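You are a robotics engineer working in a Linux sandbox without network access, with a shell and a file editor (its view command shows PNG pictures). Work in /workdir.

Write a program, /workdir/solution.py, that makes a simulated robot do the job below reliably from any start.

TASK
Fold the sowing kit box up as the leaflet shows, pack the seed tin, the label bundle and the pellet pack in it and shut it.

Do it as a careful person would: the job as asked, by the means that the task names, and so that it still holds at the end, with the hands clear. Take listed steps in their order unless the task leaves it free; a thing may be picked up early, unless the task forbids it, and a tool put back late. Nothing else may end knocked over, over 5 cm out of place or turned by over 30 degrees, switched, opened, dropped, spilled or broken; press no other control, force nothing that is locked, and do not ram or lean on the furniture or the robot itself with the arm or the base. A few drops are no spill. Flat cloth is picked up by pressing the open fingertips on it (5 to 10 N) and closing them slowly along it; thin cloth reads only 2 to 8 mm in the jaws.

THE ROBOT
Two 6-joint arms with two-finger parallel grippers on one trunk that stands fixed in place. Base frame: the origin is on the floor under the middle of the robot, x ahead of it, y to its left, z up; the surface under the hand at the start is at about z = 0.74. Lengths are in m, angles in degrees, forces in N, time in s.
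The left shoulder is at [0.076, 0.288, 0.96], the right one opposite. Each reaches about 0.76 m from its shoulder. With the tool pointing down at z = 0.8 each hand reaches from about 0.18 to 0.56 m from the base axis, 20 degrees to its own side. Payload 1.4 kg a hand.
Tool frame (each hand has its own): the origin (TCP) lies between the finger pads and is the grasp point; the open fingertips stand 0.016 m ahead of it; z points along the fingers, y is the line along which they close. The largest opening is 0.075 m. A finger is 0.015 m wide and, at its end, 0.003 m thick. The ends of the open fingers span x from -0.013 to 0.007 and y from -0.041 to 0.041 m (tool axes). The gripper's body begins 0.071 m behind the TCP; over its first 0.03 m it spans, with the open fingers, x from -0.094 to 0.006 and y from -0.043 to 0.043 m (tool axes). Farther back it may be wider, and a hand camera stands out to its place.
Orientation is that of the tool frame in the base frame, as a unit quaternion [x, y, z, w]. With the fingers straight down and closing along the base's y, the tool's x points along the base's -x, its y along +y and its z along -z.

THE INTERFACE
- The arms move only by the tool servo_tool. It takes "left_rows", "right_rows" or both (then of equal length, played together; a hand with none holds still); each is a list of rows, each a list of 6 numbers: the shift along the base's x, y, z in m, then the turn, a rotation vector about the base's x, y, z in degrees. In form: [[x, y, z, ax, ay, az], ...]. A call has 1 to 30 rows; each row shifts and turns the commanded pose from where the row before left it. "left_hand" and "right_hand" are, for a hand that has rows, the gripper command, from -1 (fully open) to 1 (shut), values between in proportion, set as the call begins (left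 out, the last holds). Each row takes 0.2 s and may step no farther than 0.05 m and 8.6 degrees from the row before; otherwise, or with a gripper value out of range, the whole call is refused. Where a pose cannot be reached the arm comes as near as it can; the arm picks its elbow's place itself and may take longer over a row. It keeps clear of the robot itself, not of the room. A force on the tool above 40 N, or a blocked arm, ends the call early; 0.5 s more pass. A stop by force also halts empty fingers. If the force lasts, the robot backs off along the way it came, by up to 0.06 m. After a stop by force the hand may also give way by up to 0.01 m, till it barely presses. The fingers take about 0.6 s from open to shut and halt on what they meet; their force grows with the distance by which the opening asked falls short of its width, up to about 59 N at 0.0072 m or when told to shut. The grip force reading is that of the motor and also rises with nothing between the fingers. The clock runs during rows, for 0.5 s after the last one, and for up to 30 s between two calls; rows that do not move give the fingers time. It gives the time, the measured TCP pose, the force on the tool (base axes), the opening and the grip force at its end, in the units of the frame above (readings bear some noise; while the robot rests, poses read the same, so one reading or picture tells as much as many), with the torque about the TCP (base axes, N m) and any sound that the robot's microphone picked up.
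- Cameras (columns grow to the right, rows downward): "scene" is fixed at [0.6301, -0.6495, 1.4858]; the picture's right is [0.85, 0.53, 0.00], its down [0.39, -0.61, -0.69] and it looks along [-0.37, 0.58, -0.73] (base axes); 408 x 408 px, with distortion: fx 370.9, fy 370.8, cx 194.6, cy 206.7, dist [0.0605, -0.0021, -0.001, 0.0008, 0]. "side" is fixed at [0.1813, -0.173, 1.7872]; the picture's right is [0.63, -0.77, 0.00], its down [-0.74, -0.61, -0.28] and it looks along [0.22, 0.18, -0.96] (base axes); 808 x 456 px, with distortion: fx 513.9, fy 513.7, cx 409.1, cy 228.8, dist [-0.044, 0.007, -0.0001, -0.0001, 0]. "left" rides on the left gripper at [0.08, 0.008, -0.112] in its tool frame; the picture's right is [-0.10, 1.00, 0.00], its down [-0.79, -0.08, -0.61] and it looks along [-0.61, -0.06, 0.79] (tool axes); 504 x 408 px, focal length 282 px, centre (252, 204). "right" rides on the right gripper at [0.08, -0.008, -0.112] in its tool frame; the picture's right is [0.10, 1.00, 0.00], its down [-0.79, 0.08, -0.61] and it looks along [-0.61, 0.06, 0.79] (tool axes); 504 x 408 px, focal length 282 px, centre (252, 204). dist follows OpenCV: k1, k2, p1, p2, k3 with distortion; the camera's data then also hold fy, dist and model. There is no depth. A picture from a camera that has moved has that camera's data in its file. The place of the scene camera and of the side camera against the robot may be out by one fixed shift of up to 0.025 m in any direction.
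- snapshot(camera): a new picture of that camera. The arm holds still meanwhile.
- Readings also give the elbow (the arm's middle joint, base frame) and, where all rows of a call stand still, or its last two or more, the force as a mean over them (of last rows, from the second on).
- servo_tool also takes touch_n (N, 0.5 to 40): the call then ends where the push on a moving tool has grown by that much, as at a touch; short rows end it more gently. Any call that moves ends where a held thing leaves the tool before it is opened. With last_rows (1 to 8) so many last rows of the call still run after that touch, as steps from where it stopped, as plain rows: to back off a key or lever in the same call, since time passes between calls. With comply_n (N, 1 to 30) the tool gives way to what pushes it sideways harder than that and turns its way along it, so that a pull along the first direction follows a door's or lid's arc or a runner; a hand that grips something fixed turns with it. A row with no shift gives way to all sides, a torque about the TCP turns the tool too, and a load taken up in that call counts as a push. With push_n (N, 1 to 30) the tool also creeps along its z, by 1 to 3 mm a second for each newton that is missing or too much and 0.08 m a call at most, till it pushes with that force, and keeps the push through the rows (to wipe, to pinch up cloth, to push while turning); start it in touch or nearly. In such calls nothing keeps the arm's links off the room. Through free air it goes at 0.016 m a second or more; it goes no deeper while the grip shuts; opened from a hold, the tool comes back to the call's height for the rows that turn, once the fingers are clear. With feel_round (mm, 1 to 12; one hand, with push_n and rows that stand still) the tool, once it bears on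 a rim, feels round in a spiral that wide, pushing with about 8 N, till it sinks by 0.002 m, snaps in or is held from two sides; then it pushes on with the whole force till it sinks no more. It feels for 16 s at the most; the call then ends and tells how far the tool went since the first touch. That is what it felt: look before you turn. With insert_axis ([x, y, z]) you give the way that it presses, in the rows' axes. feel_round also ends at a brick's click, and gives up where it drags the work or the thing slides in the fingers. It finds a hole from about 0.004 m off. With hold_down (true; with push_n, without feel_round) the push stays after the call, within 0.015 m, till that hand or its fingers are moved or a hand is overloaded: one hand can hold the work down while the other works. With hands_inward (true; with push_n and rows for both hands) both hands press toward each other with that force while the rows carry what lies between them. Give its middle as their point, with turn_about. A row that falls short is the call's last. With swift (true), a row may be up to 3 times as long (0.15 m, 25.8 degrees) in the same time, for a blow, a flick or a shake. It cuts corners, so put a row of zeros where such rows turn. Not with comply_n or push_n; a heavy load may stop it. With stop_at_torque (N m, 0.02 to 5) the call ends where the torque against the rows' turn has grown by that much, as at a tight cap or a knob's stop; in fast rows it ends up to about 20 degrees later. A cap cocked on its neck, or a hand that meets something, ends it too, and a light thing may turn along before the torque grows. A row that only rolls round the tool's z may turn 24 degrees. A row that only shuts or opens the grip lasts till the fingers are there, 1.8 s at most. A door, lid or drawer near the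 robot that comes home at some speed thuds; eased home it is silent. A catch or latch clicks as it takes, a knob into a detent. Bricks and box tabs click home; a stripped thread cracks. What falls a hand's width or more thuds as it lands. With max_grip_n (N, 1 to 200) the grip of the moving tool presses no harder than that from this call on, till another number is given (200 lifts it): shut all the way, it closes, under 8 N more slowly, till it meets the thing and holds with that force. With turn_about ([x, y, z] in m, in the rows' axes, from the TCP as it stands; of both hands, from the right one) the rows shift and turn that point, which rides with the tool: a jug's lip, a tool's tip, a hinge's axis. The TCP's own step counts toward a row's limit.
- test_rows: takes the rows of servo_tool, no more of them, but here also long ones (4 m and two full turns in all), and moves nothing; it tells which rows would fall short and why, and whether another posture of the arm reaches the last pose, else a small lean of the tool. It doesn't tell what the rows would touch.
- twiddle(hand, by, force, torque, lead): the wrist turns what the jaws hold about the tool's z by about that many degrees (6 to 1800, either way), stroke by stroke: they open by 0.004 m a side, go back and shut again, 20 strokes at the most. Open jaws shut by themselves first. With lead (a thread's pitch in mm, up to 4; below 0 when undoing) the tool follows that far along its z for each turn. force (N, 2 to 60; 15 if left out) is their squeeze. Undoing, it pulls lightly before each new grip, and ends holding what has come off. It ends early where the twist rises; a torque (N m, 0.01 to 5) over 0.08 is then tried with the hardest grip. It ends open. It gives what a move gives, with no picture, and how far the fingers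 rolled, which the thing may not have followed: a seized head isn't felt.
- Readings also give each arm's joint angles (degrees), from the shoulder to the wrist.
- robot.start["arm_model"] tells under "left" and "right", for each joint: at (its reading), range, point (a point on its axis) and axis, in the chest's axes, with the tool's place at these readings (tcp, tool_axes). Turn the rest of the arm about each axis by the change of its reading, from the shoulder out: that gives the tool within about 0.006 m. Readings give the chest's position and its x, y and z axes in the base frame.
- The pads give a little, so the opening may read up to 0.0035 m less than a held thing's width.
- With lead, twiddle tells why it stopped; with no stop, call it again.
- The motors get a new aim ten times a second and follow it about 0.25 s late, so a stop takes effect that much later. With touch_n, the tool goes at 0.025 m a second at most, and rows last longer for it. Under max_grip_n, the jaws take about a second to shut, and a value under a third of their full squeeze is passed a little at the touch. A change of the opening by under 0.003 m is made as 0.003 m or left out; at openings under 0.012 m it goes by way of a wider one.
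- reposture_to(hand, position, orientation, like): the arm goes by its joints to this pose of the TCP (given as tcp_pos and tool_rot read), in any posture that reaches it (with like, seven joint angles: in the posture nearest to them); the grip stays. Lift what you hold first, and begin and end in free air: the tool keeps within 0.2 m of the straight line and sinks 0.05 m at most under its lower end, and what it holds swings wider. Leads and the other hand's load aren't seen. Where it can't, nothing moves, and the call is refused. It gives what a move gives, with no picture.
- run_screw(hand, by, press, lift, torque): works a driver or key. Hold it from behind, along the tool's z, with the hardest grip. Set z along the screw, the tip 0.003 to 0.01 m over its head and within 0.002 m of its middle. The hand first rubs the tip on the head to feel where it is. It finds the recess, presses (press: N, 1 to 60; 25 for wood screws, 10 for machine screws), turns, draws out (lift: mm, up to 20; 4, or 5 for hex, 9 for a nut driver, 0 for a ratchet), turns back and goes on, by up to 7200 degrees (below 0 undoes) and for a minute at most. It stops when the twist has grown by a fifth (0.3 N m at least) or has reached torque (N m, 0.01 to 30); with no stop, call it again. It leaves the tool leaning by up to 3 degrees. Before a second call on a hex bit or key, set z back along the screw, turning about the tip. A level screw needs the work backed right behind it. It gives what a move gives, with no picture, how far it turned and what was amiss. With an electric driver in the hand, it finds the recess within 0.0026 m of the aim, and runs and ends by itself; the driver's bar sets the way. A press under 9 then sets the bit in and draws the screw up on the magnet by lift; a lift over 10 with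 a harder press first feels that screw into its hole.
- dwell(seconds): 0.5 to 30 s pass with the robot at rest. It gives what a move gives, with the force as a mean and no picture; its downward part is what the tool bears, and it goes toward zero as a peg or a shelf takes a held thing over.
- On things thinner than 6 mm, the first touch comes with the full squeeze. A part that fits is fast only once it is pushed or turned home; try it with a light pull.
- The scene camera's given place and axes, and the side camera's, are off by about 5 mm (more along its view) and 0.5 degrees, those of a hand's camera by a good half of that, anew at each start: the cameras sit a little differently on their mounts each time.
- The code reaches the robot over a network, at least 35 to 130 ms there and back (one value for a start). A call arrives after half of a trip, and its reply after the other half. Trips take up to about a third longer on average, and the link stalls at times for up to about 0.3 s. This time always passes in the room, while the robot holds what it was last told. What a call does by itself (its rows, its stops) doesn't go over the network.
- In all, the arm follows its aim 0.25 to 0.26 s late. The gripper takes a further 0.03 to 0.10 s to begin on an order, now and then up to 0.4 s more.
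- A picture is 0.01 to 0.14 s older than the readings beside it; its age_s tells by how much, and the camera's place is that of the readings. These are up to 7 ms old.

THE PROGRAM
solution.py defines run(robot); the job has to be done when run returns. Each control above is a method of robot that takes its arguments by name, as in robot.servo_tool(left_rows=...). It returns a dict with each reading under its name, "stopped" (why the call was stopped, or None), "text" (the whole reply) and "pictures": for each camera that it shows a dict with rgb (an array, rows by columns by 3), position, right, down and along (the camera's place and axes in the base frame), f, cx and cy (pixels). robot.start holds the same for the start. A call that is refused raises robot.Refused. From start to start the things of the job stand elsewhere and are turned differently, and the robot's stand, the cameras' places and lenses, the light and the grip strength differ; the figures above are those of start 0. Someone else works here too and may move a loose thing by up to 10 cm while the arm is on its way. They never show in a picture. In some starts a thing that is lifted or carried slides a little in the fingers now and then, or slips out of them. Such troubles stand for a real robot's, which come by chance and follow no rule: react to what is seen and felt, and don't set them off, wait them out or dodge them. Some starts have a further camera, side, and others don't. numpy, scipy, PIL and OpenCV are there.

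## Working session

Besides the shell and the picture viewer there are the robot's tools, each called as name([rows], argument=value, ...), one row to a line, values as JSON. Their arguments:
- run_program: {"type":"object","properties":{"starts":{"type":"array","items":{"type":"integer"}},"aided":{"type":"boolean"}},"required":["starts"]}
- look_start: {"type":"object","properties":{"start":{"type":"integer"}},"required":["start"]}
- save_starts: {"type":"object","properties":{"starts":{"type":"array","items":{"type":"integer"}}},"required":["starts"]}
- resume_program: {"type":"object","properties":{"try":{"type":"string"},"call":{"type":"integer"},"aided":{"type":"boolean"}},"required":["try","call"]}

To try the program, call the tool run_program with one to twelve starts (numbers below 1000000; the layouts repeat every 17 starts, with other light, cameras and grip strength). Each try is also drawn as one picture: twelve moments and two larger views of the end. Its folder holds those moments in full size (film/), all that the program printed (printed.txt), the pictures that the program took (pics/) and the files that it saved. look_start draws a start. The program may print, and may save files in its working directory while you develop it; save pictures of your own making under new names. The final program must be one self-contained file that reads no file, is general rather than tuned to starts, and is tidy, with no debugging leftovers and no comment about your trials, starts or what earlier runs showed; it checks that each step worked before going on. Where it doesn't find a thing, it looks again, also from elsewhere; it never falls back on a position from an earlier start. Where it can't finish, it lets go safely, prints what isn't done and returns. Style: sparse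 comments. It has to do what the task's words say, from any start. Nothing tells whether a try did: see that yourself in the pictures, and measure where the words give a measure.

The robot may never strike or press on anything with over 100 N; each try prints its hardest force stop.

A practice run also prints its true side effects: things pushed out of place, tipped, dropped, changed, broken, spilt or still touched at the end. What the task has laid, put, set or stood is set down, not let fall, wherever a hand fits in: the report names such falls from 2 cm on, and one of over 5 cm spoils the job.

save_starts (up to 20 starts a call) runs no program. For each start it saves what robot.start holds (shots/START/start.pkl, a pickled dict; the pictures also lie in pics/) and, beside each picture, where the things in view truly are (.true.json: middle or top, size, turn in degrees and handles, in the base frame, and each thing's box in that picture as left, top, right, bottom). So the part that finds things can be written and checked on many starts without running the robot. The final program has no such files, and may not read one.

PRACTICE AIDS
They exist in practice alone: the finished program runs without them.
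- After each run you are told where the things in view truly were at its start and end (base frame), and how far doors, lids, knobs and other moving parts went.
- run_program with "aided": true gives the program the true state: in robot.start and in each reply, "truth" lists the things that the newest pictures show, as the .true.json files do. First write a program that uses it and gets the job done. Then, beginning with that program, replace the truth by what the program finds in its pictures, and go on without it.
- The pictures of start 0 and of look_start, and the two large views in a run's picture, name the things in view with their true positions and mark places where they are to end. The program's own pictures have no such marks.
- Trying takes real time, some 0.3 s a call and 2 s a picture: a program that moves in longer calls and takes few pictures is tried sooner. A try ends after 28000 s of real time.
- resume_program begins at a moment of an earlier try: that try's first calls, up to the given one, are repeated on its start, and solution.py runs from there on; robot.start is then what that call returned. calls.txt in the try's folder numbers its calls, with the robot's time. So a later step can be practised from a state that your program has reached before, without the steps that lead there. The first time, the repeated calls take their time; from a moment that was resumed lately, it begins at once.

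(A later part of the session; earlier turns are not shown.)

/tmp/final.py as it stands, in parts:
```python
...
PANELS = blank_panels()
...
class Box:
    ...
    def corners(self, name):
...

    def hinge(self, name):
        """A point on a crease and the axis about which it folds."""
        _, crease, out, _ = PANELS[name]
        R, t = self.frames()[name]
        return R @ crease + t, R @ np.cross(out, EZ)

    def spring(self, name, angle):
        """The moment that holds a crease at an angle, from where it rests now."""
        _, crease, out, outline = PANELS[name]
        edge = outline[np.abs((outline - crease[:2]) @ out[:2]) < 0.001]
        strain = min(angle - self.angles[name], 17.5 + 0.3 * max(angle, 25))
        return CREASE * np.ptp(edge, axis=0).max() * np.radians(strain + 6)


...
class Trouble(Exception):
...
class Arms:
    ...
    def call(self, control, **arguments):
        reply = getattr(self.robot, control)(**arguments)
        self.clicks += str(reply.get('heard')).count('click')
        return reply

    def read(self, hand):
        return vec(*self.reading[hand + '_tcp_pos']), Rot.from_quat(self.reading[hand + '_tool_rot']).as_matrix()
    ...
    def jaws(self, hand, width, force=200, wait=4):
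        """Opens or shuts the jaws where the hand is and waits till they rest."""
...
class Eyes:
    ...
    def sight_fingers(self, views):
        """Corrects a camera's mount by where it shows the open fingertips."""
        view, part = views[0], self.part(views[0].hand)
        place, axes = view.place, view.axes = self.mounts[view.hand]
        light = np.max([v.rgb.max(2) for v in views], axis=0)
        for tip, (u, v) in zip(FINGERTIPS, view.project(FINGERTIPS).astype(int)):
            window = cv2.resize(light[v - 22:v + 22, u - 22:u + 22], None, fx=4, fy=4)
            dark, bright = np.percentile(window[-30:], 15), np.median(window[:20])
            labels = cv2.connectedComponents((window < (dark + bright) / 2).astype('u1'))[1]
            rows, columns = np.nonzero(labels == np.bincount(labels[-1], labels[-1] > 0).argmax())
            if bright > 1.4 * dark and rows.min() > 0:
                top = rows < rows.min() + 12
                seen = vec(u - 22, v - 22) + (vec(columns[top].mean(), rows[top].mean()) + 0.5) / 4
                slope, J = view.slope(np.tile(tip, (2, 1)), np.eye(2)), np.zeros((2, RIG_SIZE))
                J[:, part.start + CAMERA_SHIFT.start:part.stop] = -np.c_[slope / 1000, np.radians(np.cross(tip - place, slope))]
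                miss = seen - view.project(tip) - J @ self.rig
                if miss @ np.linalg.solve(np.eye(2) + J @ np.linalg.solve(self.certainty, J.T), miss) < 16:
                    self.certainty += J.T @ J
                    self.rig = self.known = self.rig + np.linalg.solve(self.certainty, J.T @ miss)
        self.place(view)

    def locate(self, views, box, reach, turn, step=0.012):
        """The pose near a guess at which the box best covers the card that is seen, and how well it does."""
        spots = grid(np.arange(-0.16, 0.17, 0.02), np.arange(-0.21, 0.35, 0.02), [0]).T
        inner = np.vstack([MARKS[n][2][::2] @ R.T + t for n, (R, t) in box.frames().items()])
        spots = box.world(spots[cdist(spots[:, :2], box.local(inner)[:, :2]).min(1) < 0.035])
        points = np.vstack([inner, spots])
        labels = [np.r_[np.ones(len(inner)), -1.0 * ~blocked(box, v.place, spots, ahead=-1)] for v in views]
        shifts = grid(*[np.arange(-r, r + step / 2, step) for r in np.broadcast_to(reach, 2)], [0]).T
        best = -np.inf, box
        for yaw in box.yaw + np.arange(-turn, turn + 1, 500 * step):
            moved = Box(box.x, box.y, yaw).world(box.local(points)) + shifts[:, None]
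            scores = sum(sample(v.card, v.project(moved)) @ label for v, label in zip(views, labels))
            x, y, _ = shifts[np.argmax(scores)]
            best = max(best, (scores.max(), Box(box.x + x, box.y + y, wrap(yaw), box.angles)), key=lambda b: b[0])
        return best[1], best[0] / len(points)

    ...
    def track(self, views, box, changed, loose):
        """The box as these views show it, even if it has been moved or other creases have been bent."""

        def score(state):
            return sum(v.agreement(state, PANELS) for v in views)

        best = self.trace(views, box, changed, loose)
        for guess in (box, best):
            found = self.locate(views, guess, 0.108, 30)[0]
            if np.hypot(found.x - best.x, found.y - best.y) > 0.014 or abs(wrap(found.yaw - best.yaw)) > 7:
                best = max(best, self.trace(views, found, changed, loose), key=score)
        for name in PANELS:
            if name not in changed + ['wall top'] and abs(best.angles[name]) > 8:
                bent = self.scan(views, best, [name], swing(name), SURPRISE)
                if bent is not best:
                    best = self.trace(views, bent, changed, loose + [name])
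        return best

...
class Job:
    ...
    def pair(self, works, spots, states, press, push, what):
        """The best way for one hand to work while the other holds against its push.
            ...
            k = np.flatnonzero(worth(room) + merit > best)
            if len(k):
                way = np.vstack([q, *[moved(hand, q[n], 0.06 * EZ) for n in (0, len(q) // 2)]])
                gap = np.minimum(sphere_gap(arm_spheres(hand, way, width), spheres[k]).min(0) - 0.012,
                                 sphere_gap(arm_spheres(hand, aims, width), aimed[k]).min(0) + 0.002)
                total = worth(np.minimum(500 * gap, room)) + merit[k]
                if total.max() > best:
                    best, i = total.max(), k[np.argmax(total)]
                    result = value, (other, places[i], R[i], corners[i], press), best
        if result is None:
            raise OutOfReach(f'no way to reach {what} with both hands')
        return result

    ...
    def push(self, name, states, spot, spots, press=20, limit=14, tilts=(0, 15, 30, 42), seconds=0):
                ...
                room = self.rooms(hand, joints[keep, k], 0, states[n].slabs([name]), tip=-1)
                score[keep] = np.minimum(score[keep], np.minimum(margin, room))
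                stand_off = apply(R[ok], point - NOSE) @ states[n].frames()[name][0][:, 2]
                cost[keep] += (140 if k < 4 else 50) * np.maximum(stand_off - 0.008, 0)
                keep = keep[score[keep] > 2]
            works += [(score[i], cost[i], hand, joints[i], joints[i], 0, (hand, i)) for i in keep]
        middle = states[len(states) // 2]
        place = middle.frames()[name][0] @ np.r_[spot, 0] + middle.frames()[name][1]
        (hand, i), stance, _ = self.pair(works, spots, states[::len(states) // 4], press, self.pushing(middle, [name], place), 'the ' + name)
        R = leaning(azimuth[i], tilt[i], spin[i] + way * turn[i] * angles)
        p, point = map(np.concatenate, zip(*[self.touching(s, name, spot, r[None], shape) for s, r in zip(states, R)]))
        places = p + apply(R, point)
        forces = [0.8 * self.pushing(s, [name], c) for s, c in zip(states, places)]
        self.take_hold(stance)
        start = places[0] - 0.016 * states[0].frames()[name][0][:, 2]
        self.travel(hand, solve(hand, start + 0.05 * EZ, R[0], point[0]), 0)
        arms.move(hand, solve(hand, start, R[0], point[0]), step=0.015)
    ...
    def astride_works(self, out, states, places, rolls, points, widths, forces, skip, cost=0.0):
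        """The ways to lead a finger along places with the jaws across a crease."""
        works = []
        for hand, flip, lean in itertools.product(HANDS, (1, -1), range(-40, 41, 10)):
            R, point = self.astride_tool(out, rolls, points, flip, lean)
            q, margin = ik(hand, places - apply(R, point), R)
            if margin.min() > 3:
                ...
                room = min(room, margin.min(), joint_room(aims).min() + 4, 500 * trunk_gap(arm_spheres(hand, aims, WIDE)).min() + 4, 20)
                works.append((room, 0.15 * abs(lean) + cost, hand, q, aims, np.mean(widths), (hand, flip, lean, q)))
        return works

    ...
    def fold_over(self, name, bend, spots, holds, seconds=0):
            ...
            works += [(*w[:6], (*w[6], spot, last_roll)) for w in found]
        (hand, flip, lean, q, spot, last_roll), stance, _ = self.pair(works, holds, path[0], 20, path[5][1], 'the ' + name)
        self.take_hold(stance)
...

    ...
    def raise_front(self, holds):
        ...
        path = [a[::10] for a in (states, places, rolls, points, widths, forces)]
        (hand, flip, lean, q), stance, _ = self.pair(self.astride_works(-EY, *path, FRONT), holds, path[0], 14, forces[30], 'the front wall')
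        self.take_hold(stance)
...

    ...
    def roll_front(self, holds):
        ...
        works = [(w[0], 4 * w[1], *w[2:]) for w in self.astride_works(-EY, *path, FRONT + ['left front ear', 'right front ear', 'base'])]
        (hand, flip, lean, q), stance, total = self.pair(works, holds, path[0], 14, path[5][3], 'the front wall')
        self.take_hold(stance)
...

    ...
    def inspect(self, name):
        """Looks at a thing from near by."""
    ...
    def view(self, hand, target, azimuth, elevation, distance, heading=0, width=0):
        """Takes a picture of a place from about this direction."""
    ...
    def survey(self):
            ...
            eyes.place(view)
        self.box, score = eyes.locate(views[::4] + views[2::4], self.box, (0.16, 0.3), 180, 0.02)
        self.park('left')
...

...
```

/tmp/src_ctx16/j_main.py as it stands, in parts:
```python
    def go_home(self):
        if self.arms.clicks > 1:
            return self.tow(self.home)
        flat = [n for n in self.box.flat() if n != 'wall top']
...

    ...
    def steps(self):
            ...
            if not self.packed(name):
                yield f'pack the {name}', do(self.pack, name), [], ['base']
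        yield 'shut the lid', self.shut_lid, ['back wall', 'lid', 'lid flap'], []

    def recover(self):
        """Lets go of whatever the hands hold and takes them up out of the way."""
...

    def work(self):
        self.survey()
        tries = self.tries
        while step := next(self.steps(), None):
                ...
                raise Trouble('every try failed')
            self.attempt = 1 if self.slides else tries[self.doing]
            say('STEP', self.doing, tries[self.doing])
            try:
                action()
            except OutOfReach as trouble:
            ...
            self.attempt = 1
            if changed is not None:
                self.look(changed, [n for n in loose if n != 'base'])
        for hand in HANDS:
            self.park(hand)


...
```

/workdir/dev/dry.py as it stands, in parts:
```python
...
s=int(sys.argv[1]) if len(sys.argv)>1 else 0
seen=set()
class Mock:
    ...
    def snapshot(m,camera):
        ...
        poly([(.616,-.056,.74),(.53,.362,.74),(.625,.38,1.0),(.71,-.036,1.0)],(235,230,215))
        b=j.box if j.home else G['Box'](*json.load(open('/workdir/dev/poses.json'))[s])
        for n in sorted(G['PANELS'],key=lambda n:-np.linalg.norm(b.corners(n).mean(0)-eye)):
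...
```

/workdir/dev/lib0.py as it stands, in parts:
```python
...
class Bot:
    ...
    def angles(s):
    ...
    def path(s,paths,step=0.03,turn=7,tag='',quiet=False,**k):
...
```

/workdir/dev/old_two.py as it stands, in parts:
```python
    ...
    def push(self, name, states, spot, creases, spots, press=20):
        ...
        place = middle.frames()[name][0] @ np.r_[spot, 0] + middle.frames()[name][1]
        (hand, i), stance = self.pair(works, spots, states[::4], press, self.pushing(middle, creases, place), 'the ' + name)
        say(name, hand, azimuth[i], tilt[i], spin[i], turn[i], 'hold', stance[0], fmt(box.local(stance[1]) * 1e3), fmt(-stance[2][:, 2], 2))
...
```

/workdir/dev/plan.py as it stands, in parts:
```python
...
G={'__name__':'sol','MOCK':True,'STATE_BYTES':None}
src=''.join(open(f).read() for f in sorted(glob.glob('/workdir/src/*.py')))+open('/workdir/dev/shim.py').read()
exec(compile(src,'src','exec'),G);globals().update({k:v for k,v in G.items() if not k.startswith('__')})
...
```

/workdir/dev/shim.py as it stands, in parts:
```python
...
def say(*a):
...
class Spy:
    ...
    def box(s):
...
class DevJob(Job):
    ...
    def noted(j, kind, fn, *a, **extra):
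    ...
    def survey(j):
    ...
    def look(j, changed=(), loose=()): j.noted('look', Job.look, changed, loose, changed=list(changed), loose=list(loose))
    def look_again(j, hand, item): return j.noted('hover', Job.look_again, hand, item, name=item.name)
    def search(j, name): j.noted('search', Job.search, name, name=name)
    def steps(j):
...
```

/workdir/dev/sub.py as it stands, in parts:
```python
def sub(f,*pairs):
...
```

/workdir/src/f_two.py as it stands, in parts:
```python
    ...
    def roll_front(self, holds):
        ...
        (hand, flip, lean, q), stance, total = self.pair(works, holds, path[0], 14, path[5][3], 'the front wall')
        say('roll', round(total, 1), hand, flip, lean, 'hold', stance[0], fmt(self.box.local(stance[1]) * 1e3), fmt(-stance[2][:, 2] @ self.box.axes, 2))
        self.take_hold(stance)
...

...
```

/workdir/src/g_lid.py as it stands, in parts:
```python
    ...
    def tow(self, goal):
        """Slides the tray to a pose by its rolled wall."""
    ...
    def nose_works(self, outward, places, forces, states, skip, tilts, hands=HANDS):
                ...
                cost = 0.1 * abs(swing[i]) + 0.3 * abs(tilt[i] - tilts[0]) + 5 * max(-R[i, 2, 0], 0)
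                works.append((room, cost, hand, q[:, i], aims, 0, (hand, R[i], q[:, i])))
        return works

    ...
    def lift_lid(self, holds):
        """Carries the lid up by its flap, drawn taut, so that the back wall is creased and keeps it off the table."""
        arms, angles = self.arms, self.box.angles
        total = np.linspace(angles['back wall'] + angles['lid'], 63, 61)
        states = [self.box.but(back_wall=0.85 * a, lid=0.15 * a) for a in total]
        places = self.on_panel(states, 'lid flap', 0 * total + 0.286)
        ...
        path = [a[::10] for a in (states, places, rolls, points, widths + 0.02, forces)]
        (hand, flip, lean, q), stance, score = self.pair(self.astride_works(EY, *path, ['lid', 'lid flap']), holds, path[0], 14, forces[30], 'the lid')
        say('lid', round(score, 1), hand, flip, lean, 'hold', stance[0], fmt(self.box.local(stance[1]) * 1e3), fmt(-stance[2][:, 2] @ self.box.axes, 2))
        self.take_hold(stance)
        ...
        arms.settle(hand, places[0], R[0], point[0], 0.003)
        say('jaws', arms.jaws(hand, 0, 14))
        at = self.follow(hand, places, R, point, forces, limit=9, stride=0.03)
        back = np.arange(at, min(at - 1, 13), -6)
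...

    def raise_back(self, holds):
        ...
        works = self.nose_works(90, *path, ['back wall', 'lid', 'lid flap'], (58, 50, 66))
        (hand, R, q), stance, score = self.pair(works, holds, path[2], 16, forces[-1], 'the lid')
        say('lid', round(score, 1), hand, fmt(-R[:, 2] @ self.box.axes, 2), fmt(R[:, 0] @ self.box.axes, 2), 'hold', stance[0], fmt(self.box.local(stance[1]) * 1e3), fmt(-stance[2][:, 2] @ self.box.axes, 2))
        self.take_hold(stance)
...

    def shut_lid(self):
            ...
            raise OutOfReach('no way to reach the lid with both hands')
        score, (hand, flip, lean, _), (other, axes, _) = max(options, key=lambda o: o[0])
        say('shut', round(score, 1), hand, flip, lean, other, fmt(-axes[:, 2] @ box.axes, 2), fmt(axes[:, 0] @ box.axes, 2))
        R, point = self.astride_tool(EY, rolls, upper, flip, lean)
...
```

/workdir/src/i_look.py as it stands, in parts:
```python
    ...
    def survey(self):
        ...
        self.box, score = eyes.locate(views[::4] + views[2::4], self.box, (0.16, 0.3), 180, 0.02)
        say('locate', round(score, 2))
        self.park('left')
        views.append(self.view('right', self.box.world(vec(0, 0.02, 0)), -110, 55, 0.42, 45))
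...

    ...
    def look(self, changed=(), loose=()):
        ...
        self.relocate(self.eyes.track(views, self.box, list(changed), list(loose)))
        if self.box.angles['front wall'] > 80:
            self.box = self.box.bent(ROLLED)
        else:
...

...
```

```bash
cd /workdir && python - <<'E'
import sys,re;sys.path.insert(0,'/workdir/dev')
from sub import sub
sub('src/g_lid.py',"""        say('jaws', arms.jaws(hand, 0, 14))
""","""        arms.jaws(hand, 0, 14)
""",
"(hand, flip, lean, q), stance, score = self.pair(","(hand, flip, lean), stance = self.pair(",
"say('lid', round(score, 1), hand, flip","say('lid', hand, flip",
"(hand, R, q), stance, score = self.pair(","(hand, R), stance = self.pair(",
"say('lid', round(score, 1), hand, fmt","say('lid', hand, fmt",
"(hand, R[i], q[:, i])))","(hand, R[i])))",
"score, (hand, flip, lean, _), (other, axes, _) = max(","_, (hand, flip, lean), (other, axes) = max(",
"say('shut', round(score, 1), hand","say('shut', hand")
sub('src/f_two.py',"result = value, (other, places[i], R[i], corners[i], press), best","result = value, (other, places[i], R[i], corners[i], press)",
"""        _, crease, out, outline = PANELS[name]
        axes, t = box.frames()[name]""","""        outline, (axes, t) = PANELS[name][3], box.frames()[name]""",
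"(hand, i), stance, _ = self.pair(","(hand, i), stance = self.pair(",
"np.mean(widths), (hand, flip, lean, q)))","np.mean(widths), (hand, flip, lean)))",
"""        _, crease, out, _ = PANELS[name]
        frames = [s.frames()[name] for s in states]""","""        out, frames = PANELS[name][2], [s.frames()[name] for s in states]""",
"(hand, flip, lean, q, spot, last_roll), stance, _ =","(hand, flip, lean, spot, last_roll), stance =",
"""        arms, angles = self.arms, self.box.angles
        first, begun = angles['front wall'], angles['wall top'] + angles['inner wall']
        wall = np.linspace(first, 92, 61)""","""        angles = self.box.angles
        first, begun = angles['front wall'], angles['wall top'] + angles['inner wall']
        wall = np.linspace(first, 92, 61)""",
"(hand, flip, lean, q), stance, _ = self.pair(","(hand, flip, lean), stance = self.pair(",
"(hand, flip, lean, q), stance, total = self.pair(","(hand, flip, lean), stance = self.pair(",
"say('roll', round(total, 1), hand","say('roll', hand")
sub('src/d_eyes.py',"        place, axes = view.place, view.axes = self.mounts[view.hand]\n","        view.place, view.axes = self.mounts[view.hand]\n","np.cross(tip - place, slope)","np.cross(tip - view.place, slope)",
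"""        return best[1], best[0] / len(points)""","""        return best[1]""","""that is seen, and how well it does.""","""that is seen.""","found = self.locate(views, guess, 0.108, 30)[0]","found = self.locate(views, guess, 0.108, 30)")
sub('src/i_look.py',"self.box, score = eyes.locate(","self.box = eyes.locate(","""        say('locate', round(score, 2))
""","")
sub('src/c_arms.py','''        reply = getattr(self.robot, control)(**arguments)
''','''        try:
            reply = getattr(self.robot, control)(**arguments)
        except self.robot.Refused as refusal:
            raise Trouble(f'{control} was refused: {refusal}') from None
''')
E
python dev/build.py /tmp/final.py; cat dev/dry.py | head -70
```

```text
2152 lines, longest 199
import sys,pickle,json,glob,os
import numpy as np
from scipy.spatial.transform import Rotation as Rot
src=open('/workdir/solution.py').read()
s=int(sys.argv[1]) if len(sys.argv)>1 else 0
seen=set()
class Mock:
    class Refused(Exception): pass
    def __init__(m):
        m.start=pickle.load(open(f'/workdir/shots/{s}/start.pkl','rb'));th={}
        for f in glob.glob(f'/workdir/shots/{s}/pics/*.true.json'):
            for t in json.load(open(f))['things']: th[t['name']]=t
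        m.things=dict(th)
        for n in G['SIZES']: m.things.setdefault(n,dict(centre=[.4,-.33],yaw=0))
        if G['STATE']: m.start.update(G['STATE']['reading']);th={('sowing kit box '+k if k in G['PANELS'] else k):v for k,v in G['STATE']['truth'].items()}
        m.start['truth']=list(th.values());m.r={k:v for k,v in m.start.items()};m.n=0
        m.aim={h:(np.array(m.r[h+'_tcp_pos']),Rot.from_quat(m.r[h+'_tool_rot']).as_matrix()) for h in('left','right')}
        if G['STATE']: m.aim=dict(G['STATE']['aim'])
    def servo_tool(m,**k):
        m.n+=1;r=dict(m.r)
        for h in('left','right'):
            if h+'_rows' not in k: continue
            if h+'_hand' in k: r[h+'_width']=max((1-k[h+'_hand'])/2*0.075,0.0) if k[h+'_hand']<1 or k.get('max_grip_n',200)==200 else (G['SIZES'][m.job.taken][1] if m.job.taken else 0.003)
            p,R=m.aim[h]
            for row in k[h+'_rows']:
                assert np.linalg.norm(row[:3])<=0.05 and np.linalg.norm(row[3:])<=8.6
                p=p+row[:3];R=Rot.from_rotvec(row[3:],degrees=True).as_matrix()@R
                q,mg=G['ik'](h,p,R,G['NOMINAL'])
                if mg<0 and (m.n,h) not in seen: seen.add((m.n,h));print('row out of reach, call',m.n,h,np.round(q),round(mg,1))
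            m.aim[h]=p,R;off=G['OFF0'][h] if 'OFF0' in G else 0;qa=q+off;qt=qa.copy()
            tips=np.array([[0.0015,sg*(r[h+'_width']/2+0.001),0.016] for sg in(1,-1)]);F=np.zeros(2)
            for it in range(200):
                pp,RR=G['fk'](h,qt,G['NOMINAL']);z=(pp+tips@RR.T)[:,2]
                if it==0 and z.min()>0.743: break
                F=np.maximum(F+(0.743-z)*60,0)
                qt=0.5*qt+0.5*(qa+np.degrees(sum(G['jacobian'](h,qt,t)[:,2]*f for t,f in zip(tips,F))/G['STIFFNESS']))
            pp,RR=G['fk'](h,qt-off,G['NOMINAL']);r[h+'_tcp_pos']=list(pp);r[h+'_tool_rot']=list(Rot.from_matrix(RR).as_quat());r[h+'_force']=[0,0,F.sum()]
            r[h+'_grip_force']=10
        m.r=r;return r
    def reposture_to(m,hand,position,orientation):
        m.aim[hand]=np.array(position),Rot.from_quat(orientation).as_matrix();return m.servo_tool(**{hand+'_rows':[[0]*6]})
    def snapshot(m,camera):
        import cv2
        m.n+=1;j=m.job;h=camera;p,R=np.array(m.r[h+'_tcp_pos']),Rot.from_quat(m.r[h+'_tool_rot']).as_matrix();mp,mR=j.eyes.mounts[h]
        A=R@mR;pic=dict(position=p+R@mp,right=A[:,0],down=A[:,1],along=A[:,2],f=282.3,cx=252.0,cy=204.0)
        p,R=G['fk'](h,G['ik'](h,p,R,G['NOMINAL'])[0]+G['OFF0'][h],G['NOMINAL']);eye,A=p+R@mp,R@mR
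        im=np.full((408,504,3),(190,185,170),'u1');T={t['name']:t for t in m.start['truth']}
        def poly(P,c):
            l=(np.array(P,float)-eye)@A;l=np.vstack([np.linspace(a,b,30) for a,b in zip(l,np.roll(l,1,0))]);l=l[l[:,2]>0.02]
            if len(l)>2: cv2.fillConvexPoly(im,cv2.convexHull(((l[:,:2]/l[:,2:]*282.3+(251.5,203.5))*16).astype('i4')),c,cv2.LINE_AA,4)
        poly([(.2,-.48,.74),(.85,-.48,.74),(.85,.6,.74),(.2,.6,.74)],(105,120,130))
        poly([(.616,-.056,.74),(.53,.362,.74),(.625,.38,1.0),(.71,-.036,1.0)],(235,230,215))
        b=j.box if j.home else G['Box'](*json.load(open('/workdir/dev/poses.json'))[s])
        for n in sorted(G['PANELS'],key=lambda n:-np.linalg.norm(b.corners(n).mean(0)-eye)):
            k=0.72+0.2*abs(b.frames()[n][0][2,2])+0.08*abs(b.frames()[n][0][0,2]);poly(b.corners(n),(215*k,172*k,118*k))
        for n in G['SIZES']:
            i=j.items[n] if j.home and n in j.items else G['Item'](n,(*m.things[n]['centre'][:2],.74),m.things[n]['yaw'])
            poly(i.points(),{'s':(30,110,55),'l':(230,195,130),'p':(215,195,60)}[n[0]])
            if n[0]=='l': poly(i.points(0.22),(215,70,40))
            if n[0]=='s': poly((i.points()[16:]-i.place-(0,0,.02))*0.85+i.place+(0,0,.02),(235,230,215))
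        for sg in (-1,1):
            F=G['finger_points'](m.r[h+'_width'])[1:];F=F[F[:,1]*sg>=0];poly(p+F@R.T,(60,58,55))
        pic['rgb']=im;cv2.imwrite(f'/tmp/dry/{m.n%10}.png',im[...,::-1])
        return {'stopped':None,'pictures':{camera:pic},'truth':m.start['truth']}
    def dwell(m,seconds): m.n+=1;return m.r
os.system('rm -rf /tmp/dry');os.makedirs('/tmp/dry',exist_ok=True);os.chdir('/tmp/dry')
G={'__name__':'sol','MOCK':True};exec(compile(src,'solution.py','exec'),G);m=Mock();G['run'](m);print('dry ok, calls',m.n)
```

```bash
cd /workdir && python - <<'E'
import sys,re;sys.path.insert(0,'/workdir/dev')
from sub import sub
sub('src/j_main.py','''    def work(self):
        self.survey()
''','''    def persist(self, action, *arguments):
        for self.attempt in (1, 2, 3):
            try:
                return action(*arguments)
            except Trouble as trouble:
                say('TROUBLE', trouble)
                if self.attempt == 3:
                    raise
                self.recover()

    def work(self):
        self.persist(self.survey)
''','''            self.attempt = 1
            if changed is not None:
                self.look(changed, [n for n in loose if n != 'base'])
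''','''            if changed is not None:
                self.persist(self.look, changed, loose)
''',"do(self.pack, name), [], ['base']","do(self.pack, name), [], []")
sub('dev/shim.py','''    def search(j, name)''','''    def inspect(j, name): return j.noted('inspect', Job.inspect, name, name=name)
    def search(j, name)''')
E
./mk 'OPT.update(trust=False, limit=7)' 0; tail -5 /tmp/dry/out.txt | cut -c1-200; grep -c . /tmp/dry/out.txt; grep -E "TROUBLE|REACH|CRASH" /tmp/dry/out.txt | head
```

```text
row out of reach, call 617 left [-18.  74.  27.  88.  -5. -68.] -0.3
row out of reach, call 618 left [-18.  68.  27.  90.  -5. -68.] -1.8
dry ok, calls 884
#881 R[-167 -249 239] w0 f[0 0 0] 
LOOK #882 t0 cpu3.8 box 381 -76 4.2 err -25.1 -168.8 -12.0 FW=-0(+90) WT=-0(+80) IW=0(+100) BW=-0(+85) L=0(+101) LF=0?(+106) LS=-0(+90) LFE=-0(+90) LBE=0(+88) LLW=0(+92) RS=-0(+88) RFE=0?(+90) RBE=0(+
#883 L[41 293 244] w0 f[0 0 0] 
#884 R[-172 -447 241] w0 f[0 0 0] 
DONE
1140
REACH no way to slide the box
REACH no way to slide the box
REACH no way to slide the box
REACH no way to slide the box
```

```bash
cd /workdir && grep -nE "^(STEP|REACH|shift|tow|lift )|^#61[5-9] " /tmp/dry/out.txt | cut -c1-150 | head -70
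```

```text
18:STEP put the label bundle aside 1
40:STEP slide the box within reach 1
41:shift 71.1 [-10 -63 -8] left [-1 258 3] [-0.00 -0.00 1.00] right [7 -148 3] [-0.00 -0.00 1.00]
58:STEP slide the box within reach 2
59:shift 71.1 [-10 -60 -9] left [-2 258 3] [-0.00 -0.00 1.00] right [6 -148 3] [-0.00 -0.00 1.00]
76:STEP measure the blank 1
92:STEP lift the left side 1
93:lift left side right 1 7 42 [-78.5 -0.0 3.0]
115:STEP lift the right side 1
116:lift right side right -1 -7 48 [78.5 -30.0 3.0]
139:STEP fold the left side up 1
172:STEP fold the right side up 1
189:STEP lift the inner wall 1
190:lift inner wall right -1 0 48 [-20.0 -128.5 3.0]
213:STEP turn the left front ear in 1
258:STEP turn the right front ear in 1
303:STEP turn the left back ear in 1
349:STEP turn the right back ear in 1
395:STEP fold the front wall up 1
433:STEP push the left side upright 1
454:STEP push the right side upright 1
475:STEP roll the front wall over the ears 1
522:STEP slide the box within reach 3
523:shift 71.1 [-9 41 -3] left [-1 245 3] [-0.00 -0.00 1.00] right [-39 -26 3] [-0.00 -0.00 1.00]
540:STEP click the tabs home 1
569:STEP click the tabs home 2
631:STEP click the tabs home 3
694:STEP click the tabs home 4
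756:STEP lift the left lid wing 1
757:lift left lid wing left -1 0 42 [-74.0 211.0 3.0]
780:STEP lift the right lid wing 1
781:lift right lid wing left 1 0 48 [74.0 211.0 3.0]
798:#615 L[131 39 4] w7 f[0 0 -5] 
799:#616 L[144 44 6] w56 f[0 0 -5] 
800:#617 L[127 54 72] w56 f[0 0 0] 
801:#618 L[14 145 223] w0 f[0 0 0] 
804:STEP lift the lid flap 1
805:lift lid flap left 1 0 48 [0.0 264.6 3.0]
828:STEP fold the left lid wing in 1
855:STEP fold the right lid wing in 1
872:STEP fold the lid flap in 1
896:STEP lift the lid 1
931:STEP fold the back wall up 1
972:STEP pack the seed tin 1
996:STEP pack the label bundle 1
1020:STEP pack the pellet pack 1
1044:STEP slide the box within reach 4
1045:REACH no way to slide the box
1053:STEP slide the box within reach 5
1054:REACH no way to slide the box
1062:STEP slide the box within reach 6
1063:REACH no way to slide the box
1071:STEP slide the box within reach 7
1072:REACH no way to slide the box
1080:STEP shut the lid 1
```

```bash
cd /workdir && python - <<'E'
import sys,re;sys.path.insert(0,'/workdir/dev')
from sub import sub
sub('src/j_main.py','''        if self.arms.clicks > 1:
            return self.tow(self.home)''','''        if self.box.angles['front wall'] > 80:
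            return self.tow(self.home)''')
E
./mk 'OPT.update(trust=False, limit=7)' -; cp -r src /tmp/src_086
```

```text
(no output)
```

run_program(starts=[34,35,36,37,41,42,43,44,46,47,49,50], aided=true)

```text
start 34: the program ran to its end; ended at 1510 s after 858 calls; force stops 0; side effects: none; picture: runs/086_start34/film.png
truly, at the start (base frame, m): sowing kit box middle [0.406, 0.093, 0.741], turned 16.0 degrees; seed tin middle [0.613, -0.158, 0.75], turned 118.0 degrees; sowing kit box inside top [0.406, 0.094, 0.743], turned 16.0 degrees; label bundle middle [0.431, -0.2, 0.749], turned -17.0 degrees; pellet pack middle [0.342, -0.332, 0.75], turned -178.0 degrees; sowing kit box left side middle [0.305, 0.063, 0.741], turned to -0.0 degrees (shut 90.0, open 0.0); sowing kit box left front ear middle [0.334, -0.036, 0.741], turned to -0.0 degrees (shut 90.0, open 0.0); sowing kit box left back ear middle [0.277, 0.159, 0.741], turned to 0.0 degrees (shut 90.0, open 0.0); sowing kit box front wall middle [0.435, -0.004, 0.741], turned to -0.0 degrees (shut 90.0, open 0.0); sowing kit box back wall middle [0.378, 0.189, 0.741], turned to -0.0 degrees (shut 90.0, open 0.0); sowing kit box inner wall middle [0.45, -0.056, 0.741], turned to 0.0 degrees (shut 90.0, open 0.0); sowing kit box wall top middle [0.442, -0.03, 0.741], turned to -0.0 degrees (shut 90.0, open 0.0); sowing kit box left lid wing middle [0.258, 0.257, 0.741], turned to 0.0 degrees (shut 90.0, open 0.0); sowing kit box lid middle [0.351, 0.281, 0.741], turned to 0.0 degrees (shut 90.0, open 0.0); sowing kit box right side middle [0.508, 0.122, 0.741], turned to -0.0 degrees (shut 90.0, open 0.0); sowing kit box right front ear middle [0.536, 0.024, 0.741],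 turned to -0.0 degrees (shut 90.0, open 0.0)
truly, at the end (base frame, m): sowing kit box middle [0.382, -0.049, 0.741], turned 0.0 degrees; seed tin middle [0.411, -0.066, 0.753], turned 95.0 degrees; sowing kit box inside top [0.382, -0.047, 0.743], turned 0.0 degrees; label bundle middle [0.37, -0.017, 0.752], turned 0.0 degrees; pellet pack middle [0.353, -0.065, 0.753], turned -90.0 degrees; sowing kit box wall top middle [0.382, -0.122, 0.79], turned to 80.2 degrees (shut 90.0, open 0.0); sowing kit box front wall middle [0.381, -0.125, 0.766], turned to 89.5 degrees (shut 90.0, open 0.0); sowing kit box left front ear middle [0.33, -0.122, 0.765], turned to 89.6 degrees (shut 90.0, open 0.0); sowing kit box inner wall middle [0.382, -0.118, 0.767], turned to 98.8 degrees (shut 90.0, open 0.0); sowing kit box right front ear middle [0.433, -0.122, 0.765], turned to 89.6 degrees (shut 90.0, open 0.0); sowing kit box lid flap middle [0.382, -0.114, 0.763], turned to 84.9 degrees (shut 90.0, open 0.0); sowing kit box lid middle [0.382, -0.042, 0.786], turned to 94.9 degrees (shut 90.0, open 0.0); sowing kit box left side middle [0.301, -0.048, 0.766], turned to 91.4 degrees (shut 90.0, open 0.0); sowing kit box left lid wing middle [0.309, -0.043, 0.768], turned to 103.0 degrees (shut 90.0, open 0.0); leaflet middle [0.672, 0.172, 0.873], turned -79.0 degrees; sowing kit box right side middle [0.463, -0.049, 0.766], turned to 91.5 degrees (shut 90.0, open 0.0)
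truly, parts that move: sowing kit box left side turns from 90 (shut) to 0 (open) degrees: -0 at the start, -0 to 161.8 on the way, 91.4 at the end; sowing kit box left front ear turns from 90 (shut) to 0 (open) degrees: -0 at the start, -75.9 to 158.2 on the way, 89.6 at the end; sowing kit box left back ear turns from 90 (shut) to 0 (open) degrees: 0 at the start, -76.3 to 154.7 on the way, 91.8 at the end; sowing kit box front wall turns from 90 (shut) to 0 (open) degrees: -0 at the start, -3.2 to 90.6 on the way, 89.5 at the end; sowing kit box back wall turns from 90 (shut) to 0 (open) degrees: -0 at the start, -1.4 to 91.3 on the way, 87.7 at the end; sowing kit box inner wall turns from 90 (shut) to 0 (open) degrees: 0 at the start, 0 to 111.4 on the way, 98.8 at the end; sowing kit box wall top turns from 90 (shut) to 0 (open) degrees: -0 at the start, -0.7 to 97.9 on the way, 80.2 at the end; sowing kit box left lid wing turns from 90 (shut) to 0 (open) degrees: 0 at the start, 0 to 172 on the way, 103 at the end

start 35: the program ran to its end; ended at 1899 s after 1117 calls; force stops 0; side effects: none; picture: runs/086_start35/film.png
truly, at the start (base frame, m): sowing kit box middle [0.385, 0.115, 0.741], turned 43.0 degrees; seed tin middle [0.519, -0.279, 0.75], turned 110.0 degrees; sowing kit box inside top [0.384, 0.116, 0.743], turned 43.0 degrees; label bundle middle [0.606, -0.052, 0.749], turned 156.0 degrees; pellet pack middle [0.474, -0.129, 0.75], turned -116.0 degrees; sowing kit box back wall middle [0.317, 0.189, 0.741], turned to -0.0 degrees (shut 90.0, open 0.0); sowing kit box left back ear middle [0.24, 0.117, 0.741], turned to 0.0 degrees (shut 90.0, open 0.0); sowing kit box left front ear middle [0.378, -0.032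, 0.741], turned to -0.0 degrees (shut 90.0, open 0.0); sowing kit box left side middle [0.308, 0.043, 0.741], turned to 0.0 degrees (shut 90.0, open 0.0); sowing kit box lid middle [0.252, 0.259, 0.741], turned to -0.0 degrees (shut 90.0, open 0.0); sowing kit box left lid wing middle [0.18, 0.196, 0.741], turned to 0.0 degrees (shut 90.0, open 0.0); sowing kit box right back ear middle [0.394, 0.26, 0.741], turned to 0.0 degrees (shut 90.0, open 0.0); sowing kit box right side middle [0.463, 0.187, 0.741], turned to -0.0 degrees (shut 90.0, open 0.0); sowing kit box front wall middle [0.454, 0.041, 0.741], turned to -0.0 degrees (shut 90.0, open 0.0); sowing kit box right lid wing middle [0.32, 0.326, 0.741], turned to 0.0 degrees (shut 90.0, open 0.0); sowing kit box inner wall middle [0.491, 0.001, 0.741], turned to -0.0 degrees (shut 90.0, open 0.0)
truly, at the end (base frame, m): sowing kit box middle [0.389, -0.041, 0.741], turned 0.0 degrees; seed tin middle [0.422, -0.06, 0.753], turned 75.0 degrees; sowing kit box inside top [0.389, -0.039, 0.743], turned 0.0 degrees; label bundle middle [0.382, -0.004, 0.752], turned 178.0 degrees; pellet pack middle [0.359, -0.056, 0.753], turned -91.0 degrees; sowing kit box lid flap middle [0.389, 0.033, 0.937], turned to 1.4 degrees (shut 90.0, open 0.0); sowing kit box left lid wing middle [0.316, 0.034, 0.848], turned to 101.7 degrees (shut 90.0, open 0.0); sowing kit box lid middle [0.39, 0.052, 0.848], turned to 52.1 degrees (shut 90.0, open 0.0); sowing kit box right lid wing middle [0.463, 0.033, 0.848], turned to 101.9 degrees (shut 90.0, open 0.0); sowing kit box wall top middle [0.389, -0.114, 0.79], turned to 80.1 degrees (shut 90.0, open 0.0); sowing kit box left front ear middle [0.337, -0.114, 0.765], turned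 to 89.6 degrees (shut 90.0, open 0.0); sowing kit box front wall middle [0.388, -0.118, 0.766], turned to 89.5 degrees (shut 90.0, open 0.0); sowing kit box inner wall middle [0.389, -0.11, 0.767], turned to 98.9 degrees (shut 90.0, open 0.0); sowing kit box left back ear middle [0.336, 0.033, 0.765], turned to 89.3 degrees (shut 90.0, open 0.0); sowing kit box back wall middle [0.39, 0.051, 0.76], turned to 49.8 degrees (shut 90.0, open 0.0); sowing kit box right front ear middle [0.44, -0.114, 0.765], turned to 89.6 degrees (shut 90.0, open 0.0)
truly, parts that move: sowing kit box back wall turns from 90 (shut) to 0 (open) degrees: -0 at the start, -0.8 to 91.2 on the way, 49.8 at the end; sowing kit box left back ear turns from 90 (shut) to 0 (open) degrees: 0 at the start, -72 to 161.4 on the way, 89.3 at the end; sowing kit box left front ear turns from 90 (shut) to 0 (open) degrees: -0 at the start, -71.6 to 156.3 on the way, 89.6 at the end; sowing kit box left side turns from 90 (shut) to 0 (open) degrees: 0 at the start, 0 to 160.6 on the way, 91.4 at the end; sowing kit box lid turns from 90 (shut) to 0 (open) degrees: -0 at the start, -0.3 to 90 on the way, 52.1 at the end; sowing kit box left lid wing turns from 90 (shut) to 0 (open) degrees: 0 at the start, 0 to 172 on the way, 101.7 at the end; sowing kit box right back ear turns from 90 (shut) to 0 (open) degrees: 0 at the start, -73.8 to 152 on the way, 89.1 at the end; sowing kit box right side turns from 90 (shut) to 0 (open) degrees: -0 at the start, -0 to 159.4 on the way, 91.4 at the end

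start 36: the program ran to its end; ended at 1624 s after 906 calls; force stops 0; side effects: none; picture: runs/086_start36/film.png
truly, at the start (base frame, m): sowing kit box middle [0.368, 0.241, 0.741], turned -3.0 degrees; seed tin middle [0.505, -0.062, 0.75], turned -78.0 degrees; sowing kit box inside top [0.368, 0.243, 0.743], turned -3.0 degrees; label bundle middle [0.299, -0.031, 0.749], turned 66.0 degrees; pellet pack middle [0.428, -0.035, 0.75], turned 77.0 degrees; sowing kit box back wall middle [0.374, 0.342, 0.741], turned to -0.0 degrees (shut 90.0, open 0.0); sowing kit box right side middle [0.473, 0.235, 0.741], turned to -0.0 degrees (shut 90.0, open 0.0); sowing kit box left side middle [0.262, 0.247, 0.741], turned to -0.0 degrees (shut 90.0, open 0.0); sowing kit box right back ear middle [0.479, 0.335, 0.741], turned to 0.0 degrees (shut 90.0, open 0.0); sowing kit box left back ear middle [0.269, 0.348, 0.741], turned to 0.0 degrees (shut 90.0, open 0.0); sowing kit box front wall middle [0.362, 0.14, 0.741], turned to -0.0 degrees (shut 90.0, open 0.0); sowing kit box lid middle [0.38, 0.437, 0.741], turned to 0.0 degrees (shut 90.0, open 0.0); sowing kit box wall top middle [0.36, 0.113, 0.741], turned to -0.0 degrees (shut 90.0, open 0.0); sowing kit box right front ear middle [0.467, 0.132, 0.741], turned to -0.0 degrees (shut 90.0, open 0.0); sowing kit box left front ear middle [0.256, 0.145, 0.741], turned to -0.0 degrees (shut 90.0, open 0.0); sowing kit box right lid wing middle [0.475, 0.434, 0.741], turned to 0.0 degrees (shut 90.0, open 0.0)
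truly, at the end (base frame, m): sowing kit box middle [0.379, -0.034, 0.741], turned 3.0 degrees; seed tin middle [0.344, -0.052, 0.753], turned -70.0 degrees; sowing kit box inside top [0.379, -0.033, 0.743], turned 3.0 degrees; label bundle middle [0.367, 0.005, 0.752], turned -176.0 degrees; pellet pack middle [0.403, -0.05, 0.753], turned 94.0 degrees; sowing kit box wall top middle [0.383, -0.108, 0.79], turned to 79.8 degrees (shut 90.0, open 0.0); sowing kit box front wall middle [0.383, -0.111, 0.766], turned to 89.5 degrees (shut 90.0, open 0.0); sowing kit box left front ear middle [0.331, -0.111, 0.765], turned to 89.6 degrees (shut 90.0, open 0.0); sowing kit box inner wall middle [0.383, -0.104, 0.767], turned to 99.2 degrees (shut 90.0, open 0.0); sowing kit box lid flap middle [0.383, -0.1, 0.767], turned to 87.1 degrees (shut 90.0, open 0.0); sowing kit box right front ear middle [0.435, -0.105, 0.765], turned to 89.6 degrees (shut 90.0, open 0.0); sowing kit box lid middle [0.378, -0.028, 0.788], turned to 92.8 degrees (shut 90.0, open 0.0); sowing kit box left lid wing middle [0.306, -0.035, 0.77], turned to 103.1 degrees (shut 90.0, open 0.0); sowing kit box left side middle [0.298, -0.039, 0.766], turned to 91.5 degrees (shut 90.0, open 0.0); sowing kit box back wall middle [0.374, 0.043, 0.766], turned to 88.2 degrees (shut 90.0, open 0.0); sowing kit box right lid wing middle [0.451, -0.027, 0.77], turned to 103.3 degrees (shut 90.0, open 0.0)
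truly, parts that move: sowing kit box back wall turns from 90 (shut) to 0 (open) degrees: -0 at the start, -1.3 to 91.1 on the way, 88.2 at the end; sowing kit box right side turns from 90 (shut) to 0 (open) degrees: -0 at the start, -0 to 162 on the way, 91.5 at the end; sowing kit box left side turns from 90 (shut) to 0 (open) degrees: -0 at the start, -0 to 161.7 on the way, 91.5 at the end; sowing kit box right back ear turns from 90 (shut) to 0 (open) degrees: 0 at the start, -76.7 to 170.1 on the way, 98.2 at the end; sowing kit box left back ear turns from 90 (shut) to 0 (open) degrees: 0 at the start, -75.7 to 164.6 on the way, 98.1 at the end; sowing kit box front wall turns from 90 (shut) to 0 (open) degrees: -0 at the start, -2.4 to 90.6 on the way, 89.5 at the end; sowing kit box lid turns from 90 (shut) to 0 (open) degrees: 0 at the start, -0.4 to 92.8 on the way, 92.8 at the end; sowing kit box wall top turns from 90 (shut) to 0 (open) degrees: -0 at the start, -0.5 to 97.8 on the way, 79.8 at the end

start 37: the program ran to its end; ended at 1571 s after 874 calls; force stops 1, the hardest at 40 N; side effects: none; picture: runs/086_start37/film.png
truly, at the start (base frame, m): sowing kit box middle [0.324, 0.219, 0.741], turned -14.0 degrees; seed tin middle [0.451, -0.058, 0.75], turned 179.0 degrees; sowing kit box inside top [0.325, 0.221, 0.743], turned -14.0 degrees; label bundle middle [0.359, -0.134, 0.749], turned -114.0 degrees; pellet pack middle [0.453, -0.211, 0.75], turned 128.0 degrees; sowing kit box front wall middle [0.301, 0.121, 0.741], turned to -0.0 degrees (shut 90.0, open 0.0); sowing kit box wall top middle [0.294, 0.095, 0.741], turned to -0.0 degrees (shut 90.0, open 0.0); sowing kit box left front ear middle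 [0.198, 0.145, 0.741], turned to -0.0 degrees (shut 90.0, open 0.0); sowing kit box inner wall middle [0.288, 0.068, 0.741], turned to 0.0 degrees (shut 90.0, open 0.0); sowing kit box left side middle [0.222, 0.244, 0.741], turned to -0.0 degrees (shut 90.0, open 0.0); sowing kit box right front ear middle [0.403, 0.095, 0.741], turned to -0.0 degrees (shut 90.0, open 0.0); sowing kit box right side middle [0.427, 0.194, 0.741], turned to -0.0 degrees (shut 90.0, open 0.0); sowing kit box back wall middle [0.348, 0.317, 0.741], turned to -0.0 degrees (shut 90.0, open 0.0); sowing kit box left back ear middle [0.246, 0.341, 0.741], turned to 0.0 degrees (shut 90.0, open 0.0); sowing kit box right back ear middle [0.451, 0.291, 0.741], turned to 0.0 degrees (shut 90.0, open 0.0); sowing kit box lid middle [0.371, 0.41, 0.741], turned to 0.0 degrees (shut 90.0, open 0.0)
truly, at the end (base frame, m): sowing kit box middle [0.378, -0.055, 0.741], turned -1.0 degrees; seed tin middle [0.343, -0.07, 0.753], turned -175.0 degrees; sowing kit box inside top [0.378, -0.054, 0.743], turned -1.0 degrees; label bundle middle [0.391, -0.024, 0.752], turned 180.0 degrees; pellet pack middle [0.403, -0.07, 0.762], turned 90.0 degrees; sowing kit box wall top middle [0.377, -0.129, 0.79], turned to 78.9 degrees (shut 90.0, open 0.0); sowing kit box front wall middle [0.377, -0.132, 0.766], turned to 89.5 degrees (shut 90.0, open 0.0); sowing kit box inner wall middle [0.377, -0.125, 0.767], turned to 100.1 degrees (shut 90.0, open 0.0); sowing kit box left front ear middle [0.325, -0.128, 0.765], turned to 89.6 degrees (shut 90.0, open 0.0); sowing kit box lid flap middle [0.377, -0.121, 0.768], turned to 86.6 degrees (shut 90.0, open 0.0); sowing kit box right front ear middle [0.428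, -0.129, 0.765], turned to 89.6 degrees (shut 90.0, open 0.0); sowing kit box lid middle [0.378, -0.049, 0.788], turned to 93.2 degrees (shut 90.0, open 0.0); sowing kit box left lid wing middle [0.305, -0.051, 0.771], turned to 103.2 degrees (shut 90.0, open 0.0); sowing kit box left side middle [0.297, -0.055, 0.766], turned to 91.5 degrees (shut 90.0, open 0.0); sowing kit box right side middle [0.458, -0.056, 0.766], turned to 91.5 degrees (shut 90.0, open 0.0); leaflet middle [0.712, 0.254, 0.873], turned -87.0 degrees
truly, parts that move: sowing kit box front wall turns from 90 (shut) to 0 (open) degrees: -0 at the start, -4.4 to 90.6 on the way, 89.5 at the end; sowing kit box wall top turns from 90 (shut) to 0 (open) degrees: -0 at the start, -0.6 to 94.1 on the way, 78.9 at the end; sowing kit box left front ear turns from 90 (shut) to 0 (open) degrees: -0 at the start, -77.3 to 158 on the way, 89.6 at the end; sowing kit box inner wall turns from 90 (shut) to 0 (open) degrees: 0 at the start, 0 to 110.5 on the way, 100.1 at the end; sowing kit box left side turns from 90 (shut) to 0 (open) degrees: -0 at the start, -0 to 162.3 on the way, 91.5 at the end; sowing kit box right front ear turns from 90 (shut) to 0 (open) degrees: -0 at the start, -78.5 to 149.4 on the way, 89.6 at the end; sowing kit box right side turns from 90 (shut) to 0 (open) degrees: -0 at the start, -0 to 162.6 on the way, 91.5 at the end; sowing kit box back wall turns from 90 (shut) to 0 (open) degrees: -0 at the start, -1.4 to 90.9 on the way, 87.7 at the end

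start 41: the program ran to its end; ended at 2061 s after 1083 calls; force stops 0; side effects: kit pellets on the floor; kit pellets was dropped, not set down; picture: runs/086_start41/film.png
truly, at the start (base frame, m): sowing kit box middle [0.413, 0.3, 0.741], turned 27.0 degrees; seed tin middle [0.537, -0.134, 0.75], turned -30.0 degrees; sowing kit box inside top [0.412, 0.302, 0.743], turned 27.0 degrees; label bundle middle [0.623, -0.007, 0.749], turned 121.0 degrees; pellet pack middle [0.453, 0.057, 0.75], turned -16.0 degrees; sowing kit box left side middle [0.319, 0.252, 0.741], turned to -0.0 degrees (shut 90.0, open 0.0); sowing kit box left back ear middle [0.274, 0.342, 0.741], turned to 0.0 degrees (shut 90.0, open 0.0); sowing kit box back wall middle [0.367, 0.39, 0.741], turned to -0.0 degrees (shut 90.0, open 0.0); sowing kit box left front ear middle [0.365, 0.161, 0.741], turned to -0.0 degrees (shut 90.0, open 0.0); sowing kit box left lid wing middle [0.238, 0.435, 0.741], turned to 0.0 degrees (shut 90.0, open 0.0); sowing kit box front wall middle [0.459, 0.21, 0.741], turned to -0.0 degrees (shut 90.0, open 0.0); sowing kit box lid middle [0.324, 0.475, 0.741], turned to -0.0 degrees (shut 90.0, open 0.0); sowing kit box wall top middle [0.471, 0.186, 0.741], turned to -0.0 degrees (shut 90.0, open 0.0); sowing kit box right side middle [0.507, 0.348, 0.741], turned to 0.0 degrees (shut 90.0, open 0.0); sowing kit box right back ear middle [0.462, 0.437, 0.741], turned to 0.0 degrees (shut 90.0, open 0.0); sowing kit box inner wall middle [0.483, 0.162, 0.741], turned to 0.0 degrees (shut 90.0, open 0.0)
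truly, at the end (base frame, m): sowing kit box middle [0.381, -0.052, 0.741], turned -2.0 degrees; seed tin middle [0.346, -0.07, 0.753], turned -113.0 degrees; sowing kit box inside top [0.381, -0.051, 0.743], turned -2.0 degrees; label bundle middle [0.4, -0.021, 0.752], turned 178.0 degrees; pellet pack middle [0.736, -0.746, 0.022], turned -76.0 degrees; sowing kit box lid flap middle [0.389, 0.158, 0.893], turned to 57.4 degrees (shut 90.0, open 0.0); sowing kit box right lid wing middle [0.46, 0.097, 0.839], turned to 103.4 degrees (shut 90.0, open 0.0); sowing kit box lid middle [0.387, 0.11, 0.824], turned to 0.2 degrees (shut 90.0, open 0.0); sowing kit box left lid wing middle [0.314, 0.103, 0.839], turned to 103.1 degrees (shut 90.0, open 0.0); sowing kit box right back ear middle [0.438, 0.015, 0.765], turned to 98.5 degrees (shut 90.0, open 0.0); sowing kit box back wall middle [0.385, 0.042, 0.758], turned to 43.8 degrees (shut 90.0, open 0.0); sowing kit box left back ear middle [0.33, 0.02, 0.765], turned to 96.2 degrees (shut 90.0, open 0.0); sowing kit box right side middle [0.462, -0.055, 0.766], turned to 91.5 degrees (shut 90.0, open 0.0); sowing kit box wall top middle [0.379, -0.126, 0.79], turned to 74.2 degrees (shut 90.0, open 0.0); sowing kit box left side middle [0.301, -0.049, 0.766], turned to 91.5 degrees (shut 90.0, open 0.0); sowing kit box inner wall middle [0.379, -0.122, 0.768], turned to 104.7 degrees (shut 90.0, open 0.0)
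truly, parts that move: sowing kit box left side turns from 90 (shut) to 0 (open) degrees: -0 at the start, -0 to 160.9 on the way, 91.5 at the end; sowing kit box left back ear turns from 90 (shut) to 0 (open) degrees: 0 at the start, -78.8 to 160.5 on the way, 96.2 at the end; sowing kit box back wall turns from 90 (shut) to 0 (open) degrees: -0 at the start, -1.7 to 91.5 on the way, 43.8 at the end; sowing kit box left front ear turns from 90 (shut) to 0 (open) degrees: -0 at the start, -78.8 to 160.9 on the way, 89.6 at the end; sowing kit box left lid wing turns from 90 (shut) to 0 (open) degrees: 0 at the start, 0 to 172 on the way, 103.1 at the end; sowing kit box front wall turns from 90 (shut) to 0 (open) degrees: -0 at the start, -3.7 to 90.6 on the way, 89.7 at the end; sowing kit box lid turns from 90 (shut) to 0 (open) degrees: -0 at the start, -0.9 to 11 on the way, 0.2 at the end; sowing kit box wall top turns from 90 (shut) to 0 (open) degrees: -0 at the start, -1.3 to 79.3 on the way, 74.2 at the end

start 42: the program ran to its end; ended at 2359 s after 1305 calls; force stops 0; side effects: none; picture: runs/086_start42/film.png
truly, at the start (base frame, m): sowing kit box middle [0.313, 0.242, 0.741], turned -22.0 degrees; seed tin middle [0.494, 0.183, 0.75], turned 12.0 degrees; sowing kit box inside top [0.313, 0.244, 0.743], turned -22.0 degrees; label bundle middle [0.395, -0.089, 0.749], turned 75.0 degrees; pellet pack middle [0.293, -0.036, 0.75], turned -24.0 degrees; sowing kit box left back ear middle [0.253, 0.375, 0.741], turned to 0.0 degrees (shut 90.0, open 0.0); sowing kit box back wall middle [0.351, 0.336, 0.741], turned to -0.0 degrees (shut 90.0, open 0.0); sowing kit box left side middle [0.215, 0.282, 0.741], turned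 to -0.0 degrees (shut 90.0, open 0.0); sowing kit box left lid wing middle [0.3, 0.463, 0.741], turned to 0.0 degrees (shut 90.0, open 0.0); sowing kit box lid middle [0.387, 0.424, 0.741], turned to 0.0 degrees (shut 90.0, open 0.0); sowing kit box inner wall middle [0.254, 0.099, 0.741], turned to 0.0 degrees (shut 90.0, open 0.0); sowing kit box wall top middle [0.264, 0.124, 0.741], turned to -0.0 degrees (shut 90.0, open 0.0); sowing kit box right back ear middle [0.448, 0.295, 0.741], turned to 0.0 degrees (shut 90.0, open 0.0); sowing kit box right front ear middle [0.372, 0.108, 0.741], turned to -0.0 degrees (shut 90.0, open 0.0); sowing kit box front wall middle [0.275, 0.149, 0.741], turned to -0.0 degrees (shut 90.0, open 0.0); sowing kit box right side middle [0.411, 0.202, 0.741], turned to -0.0 degrees (shut 90.0, open 0.0)
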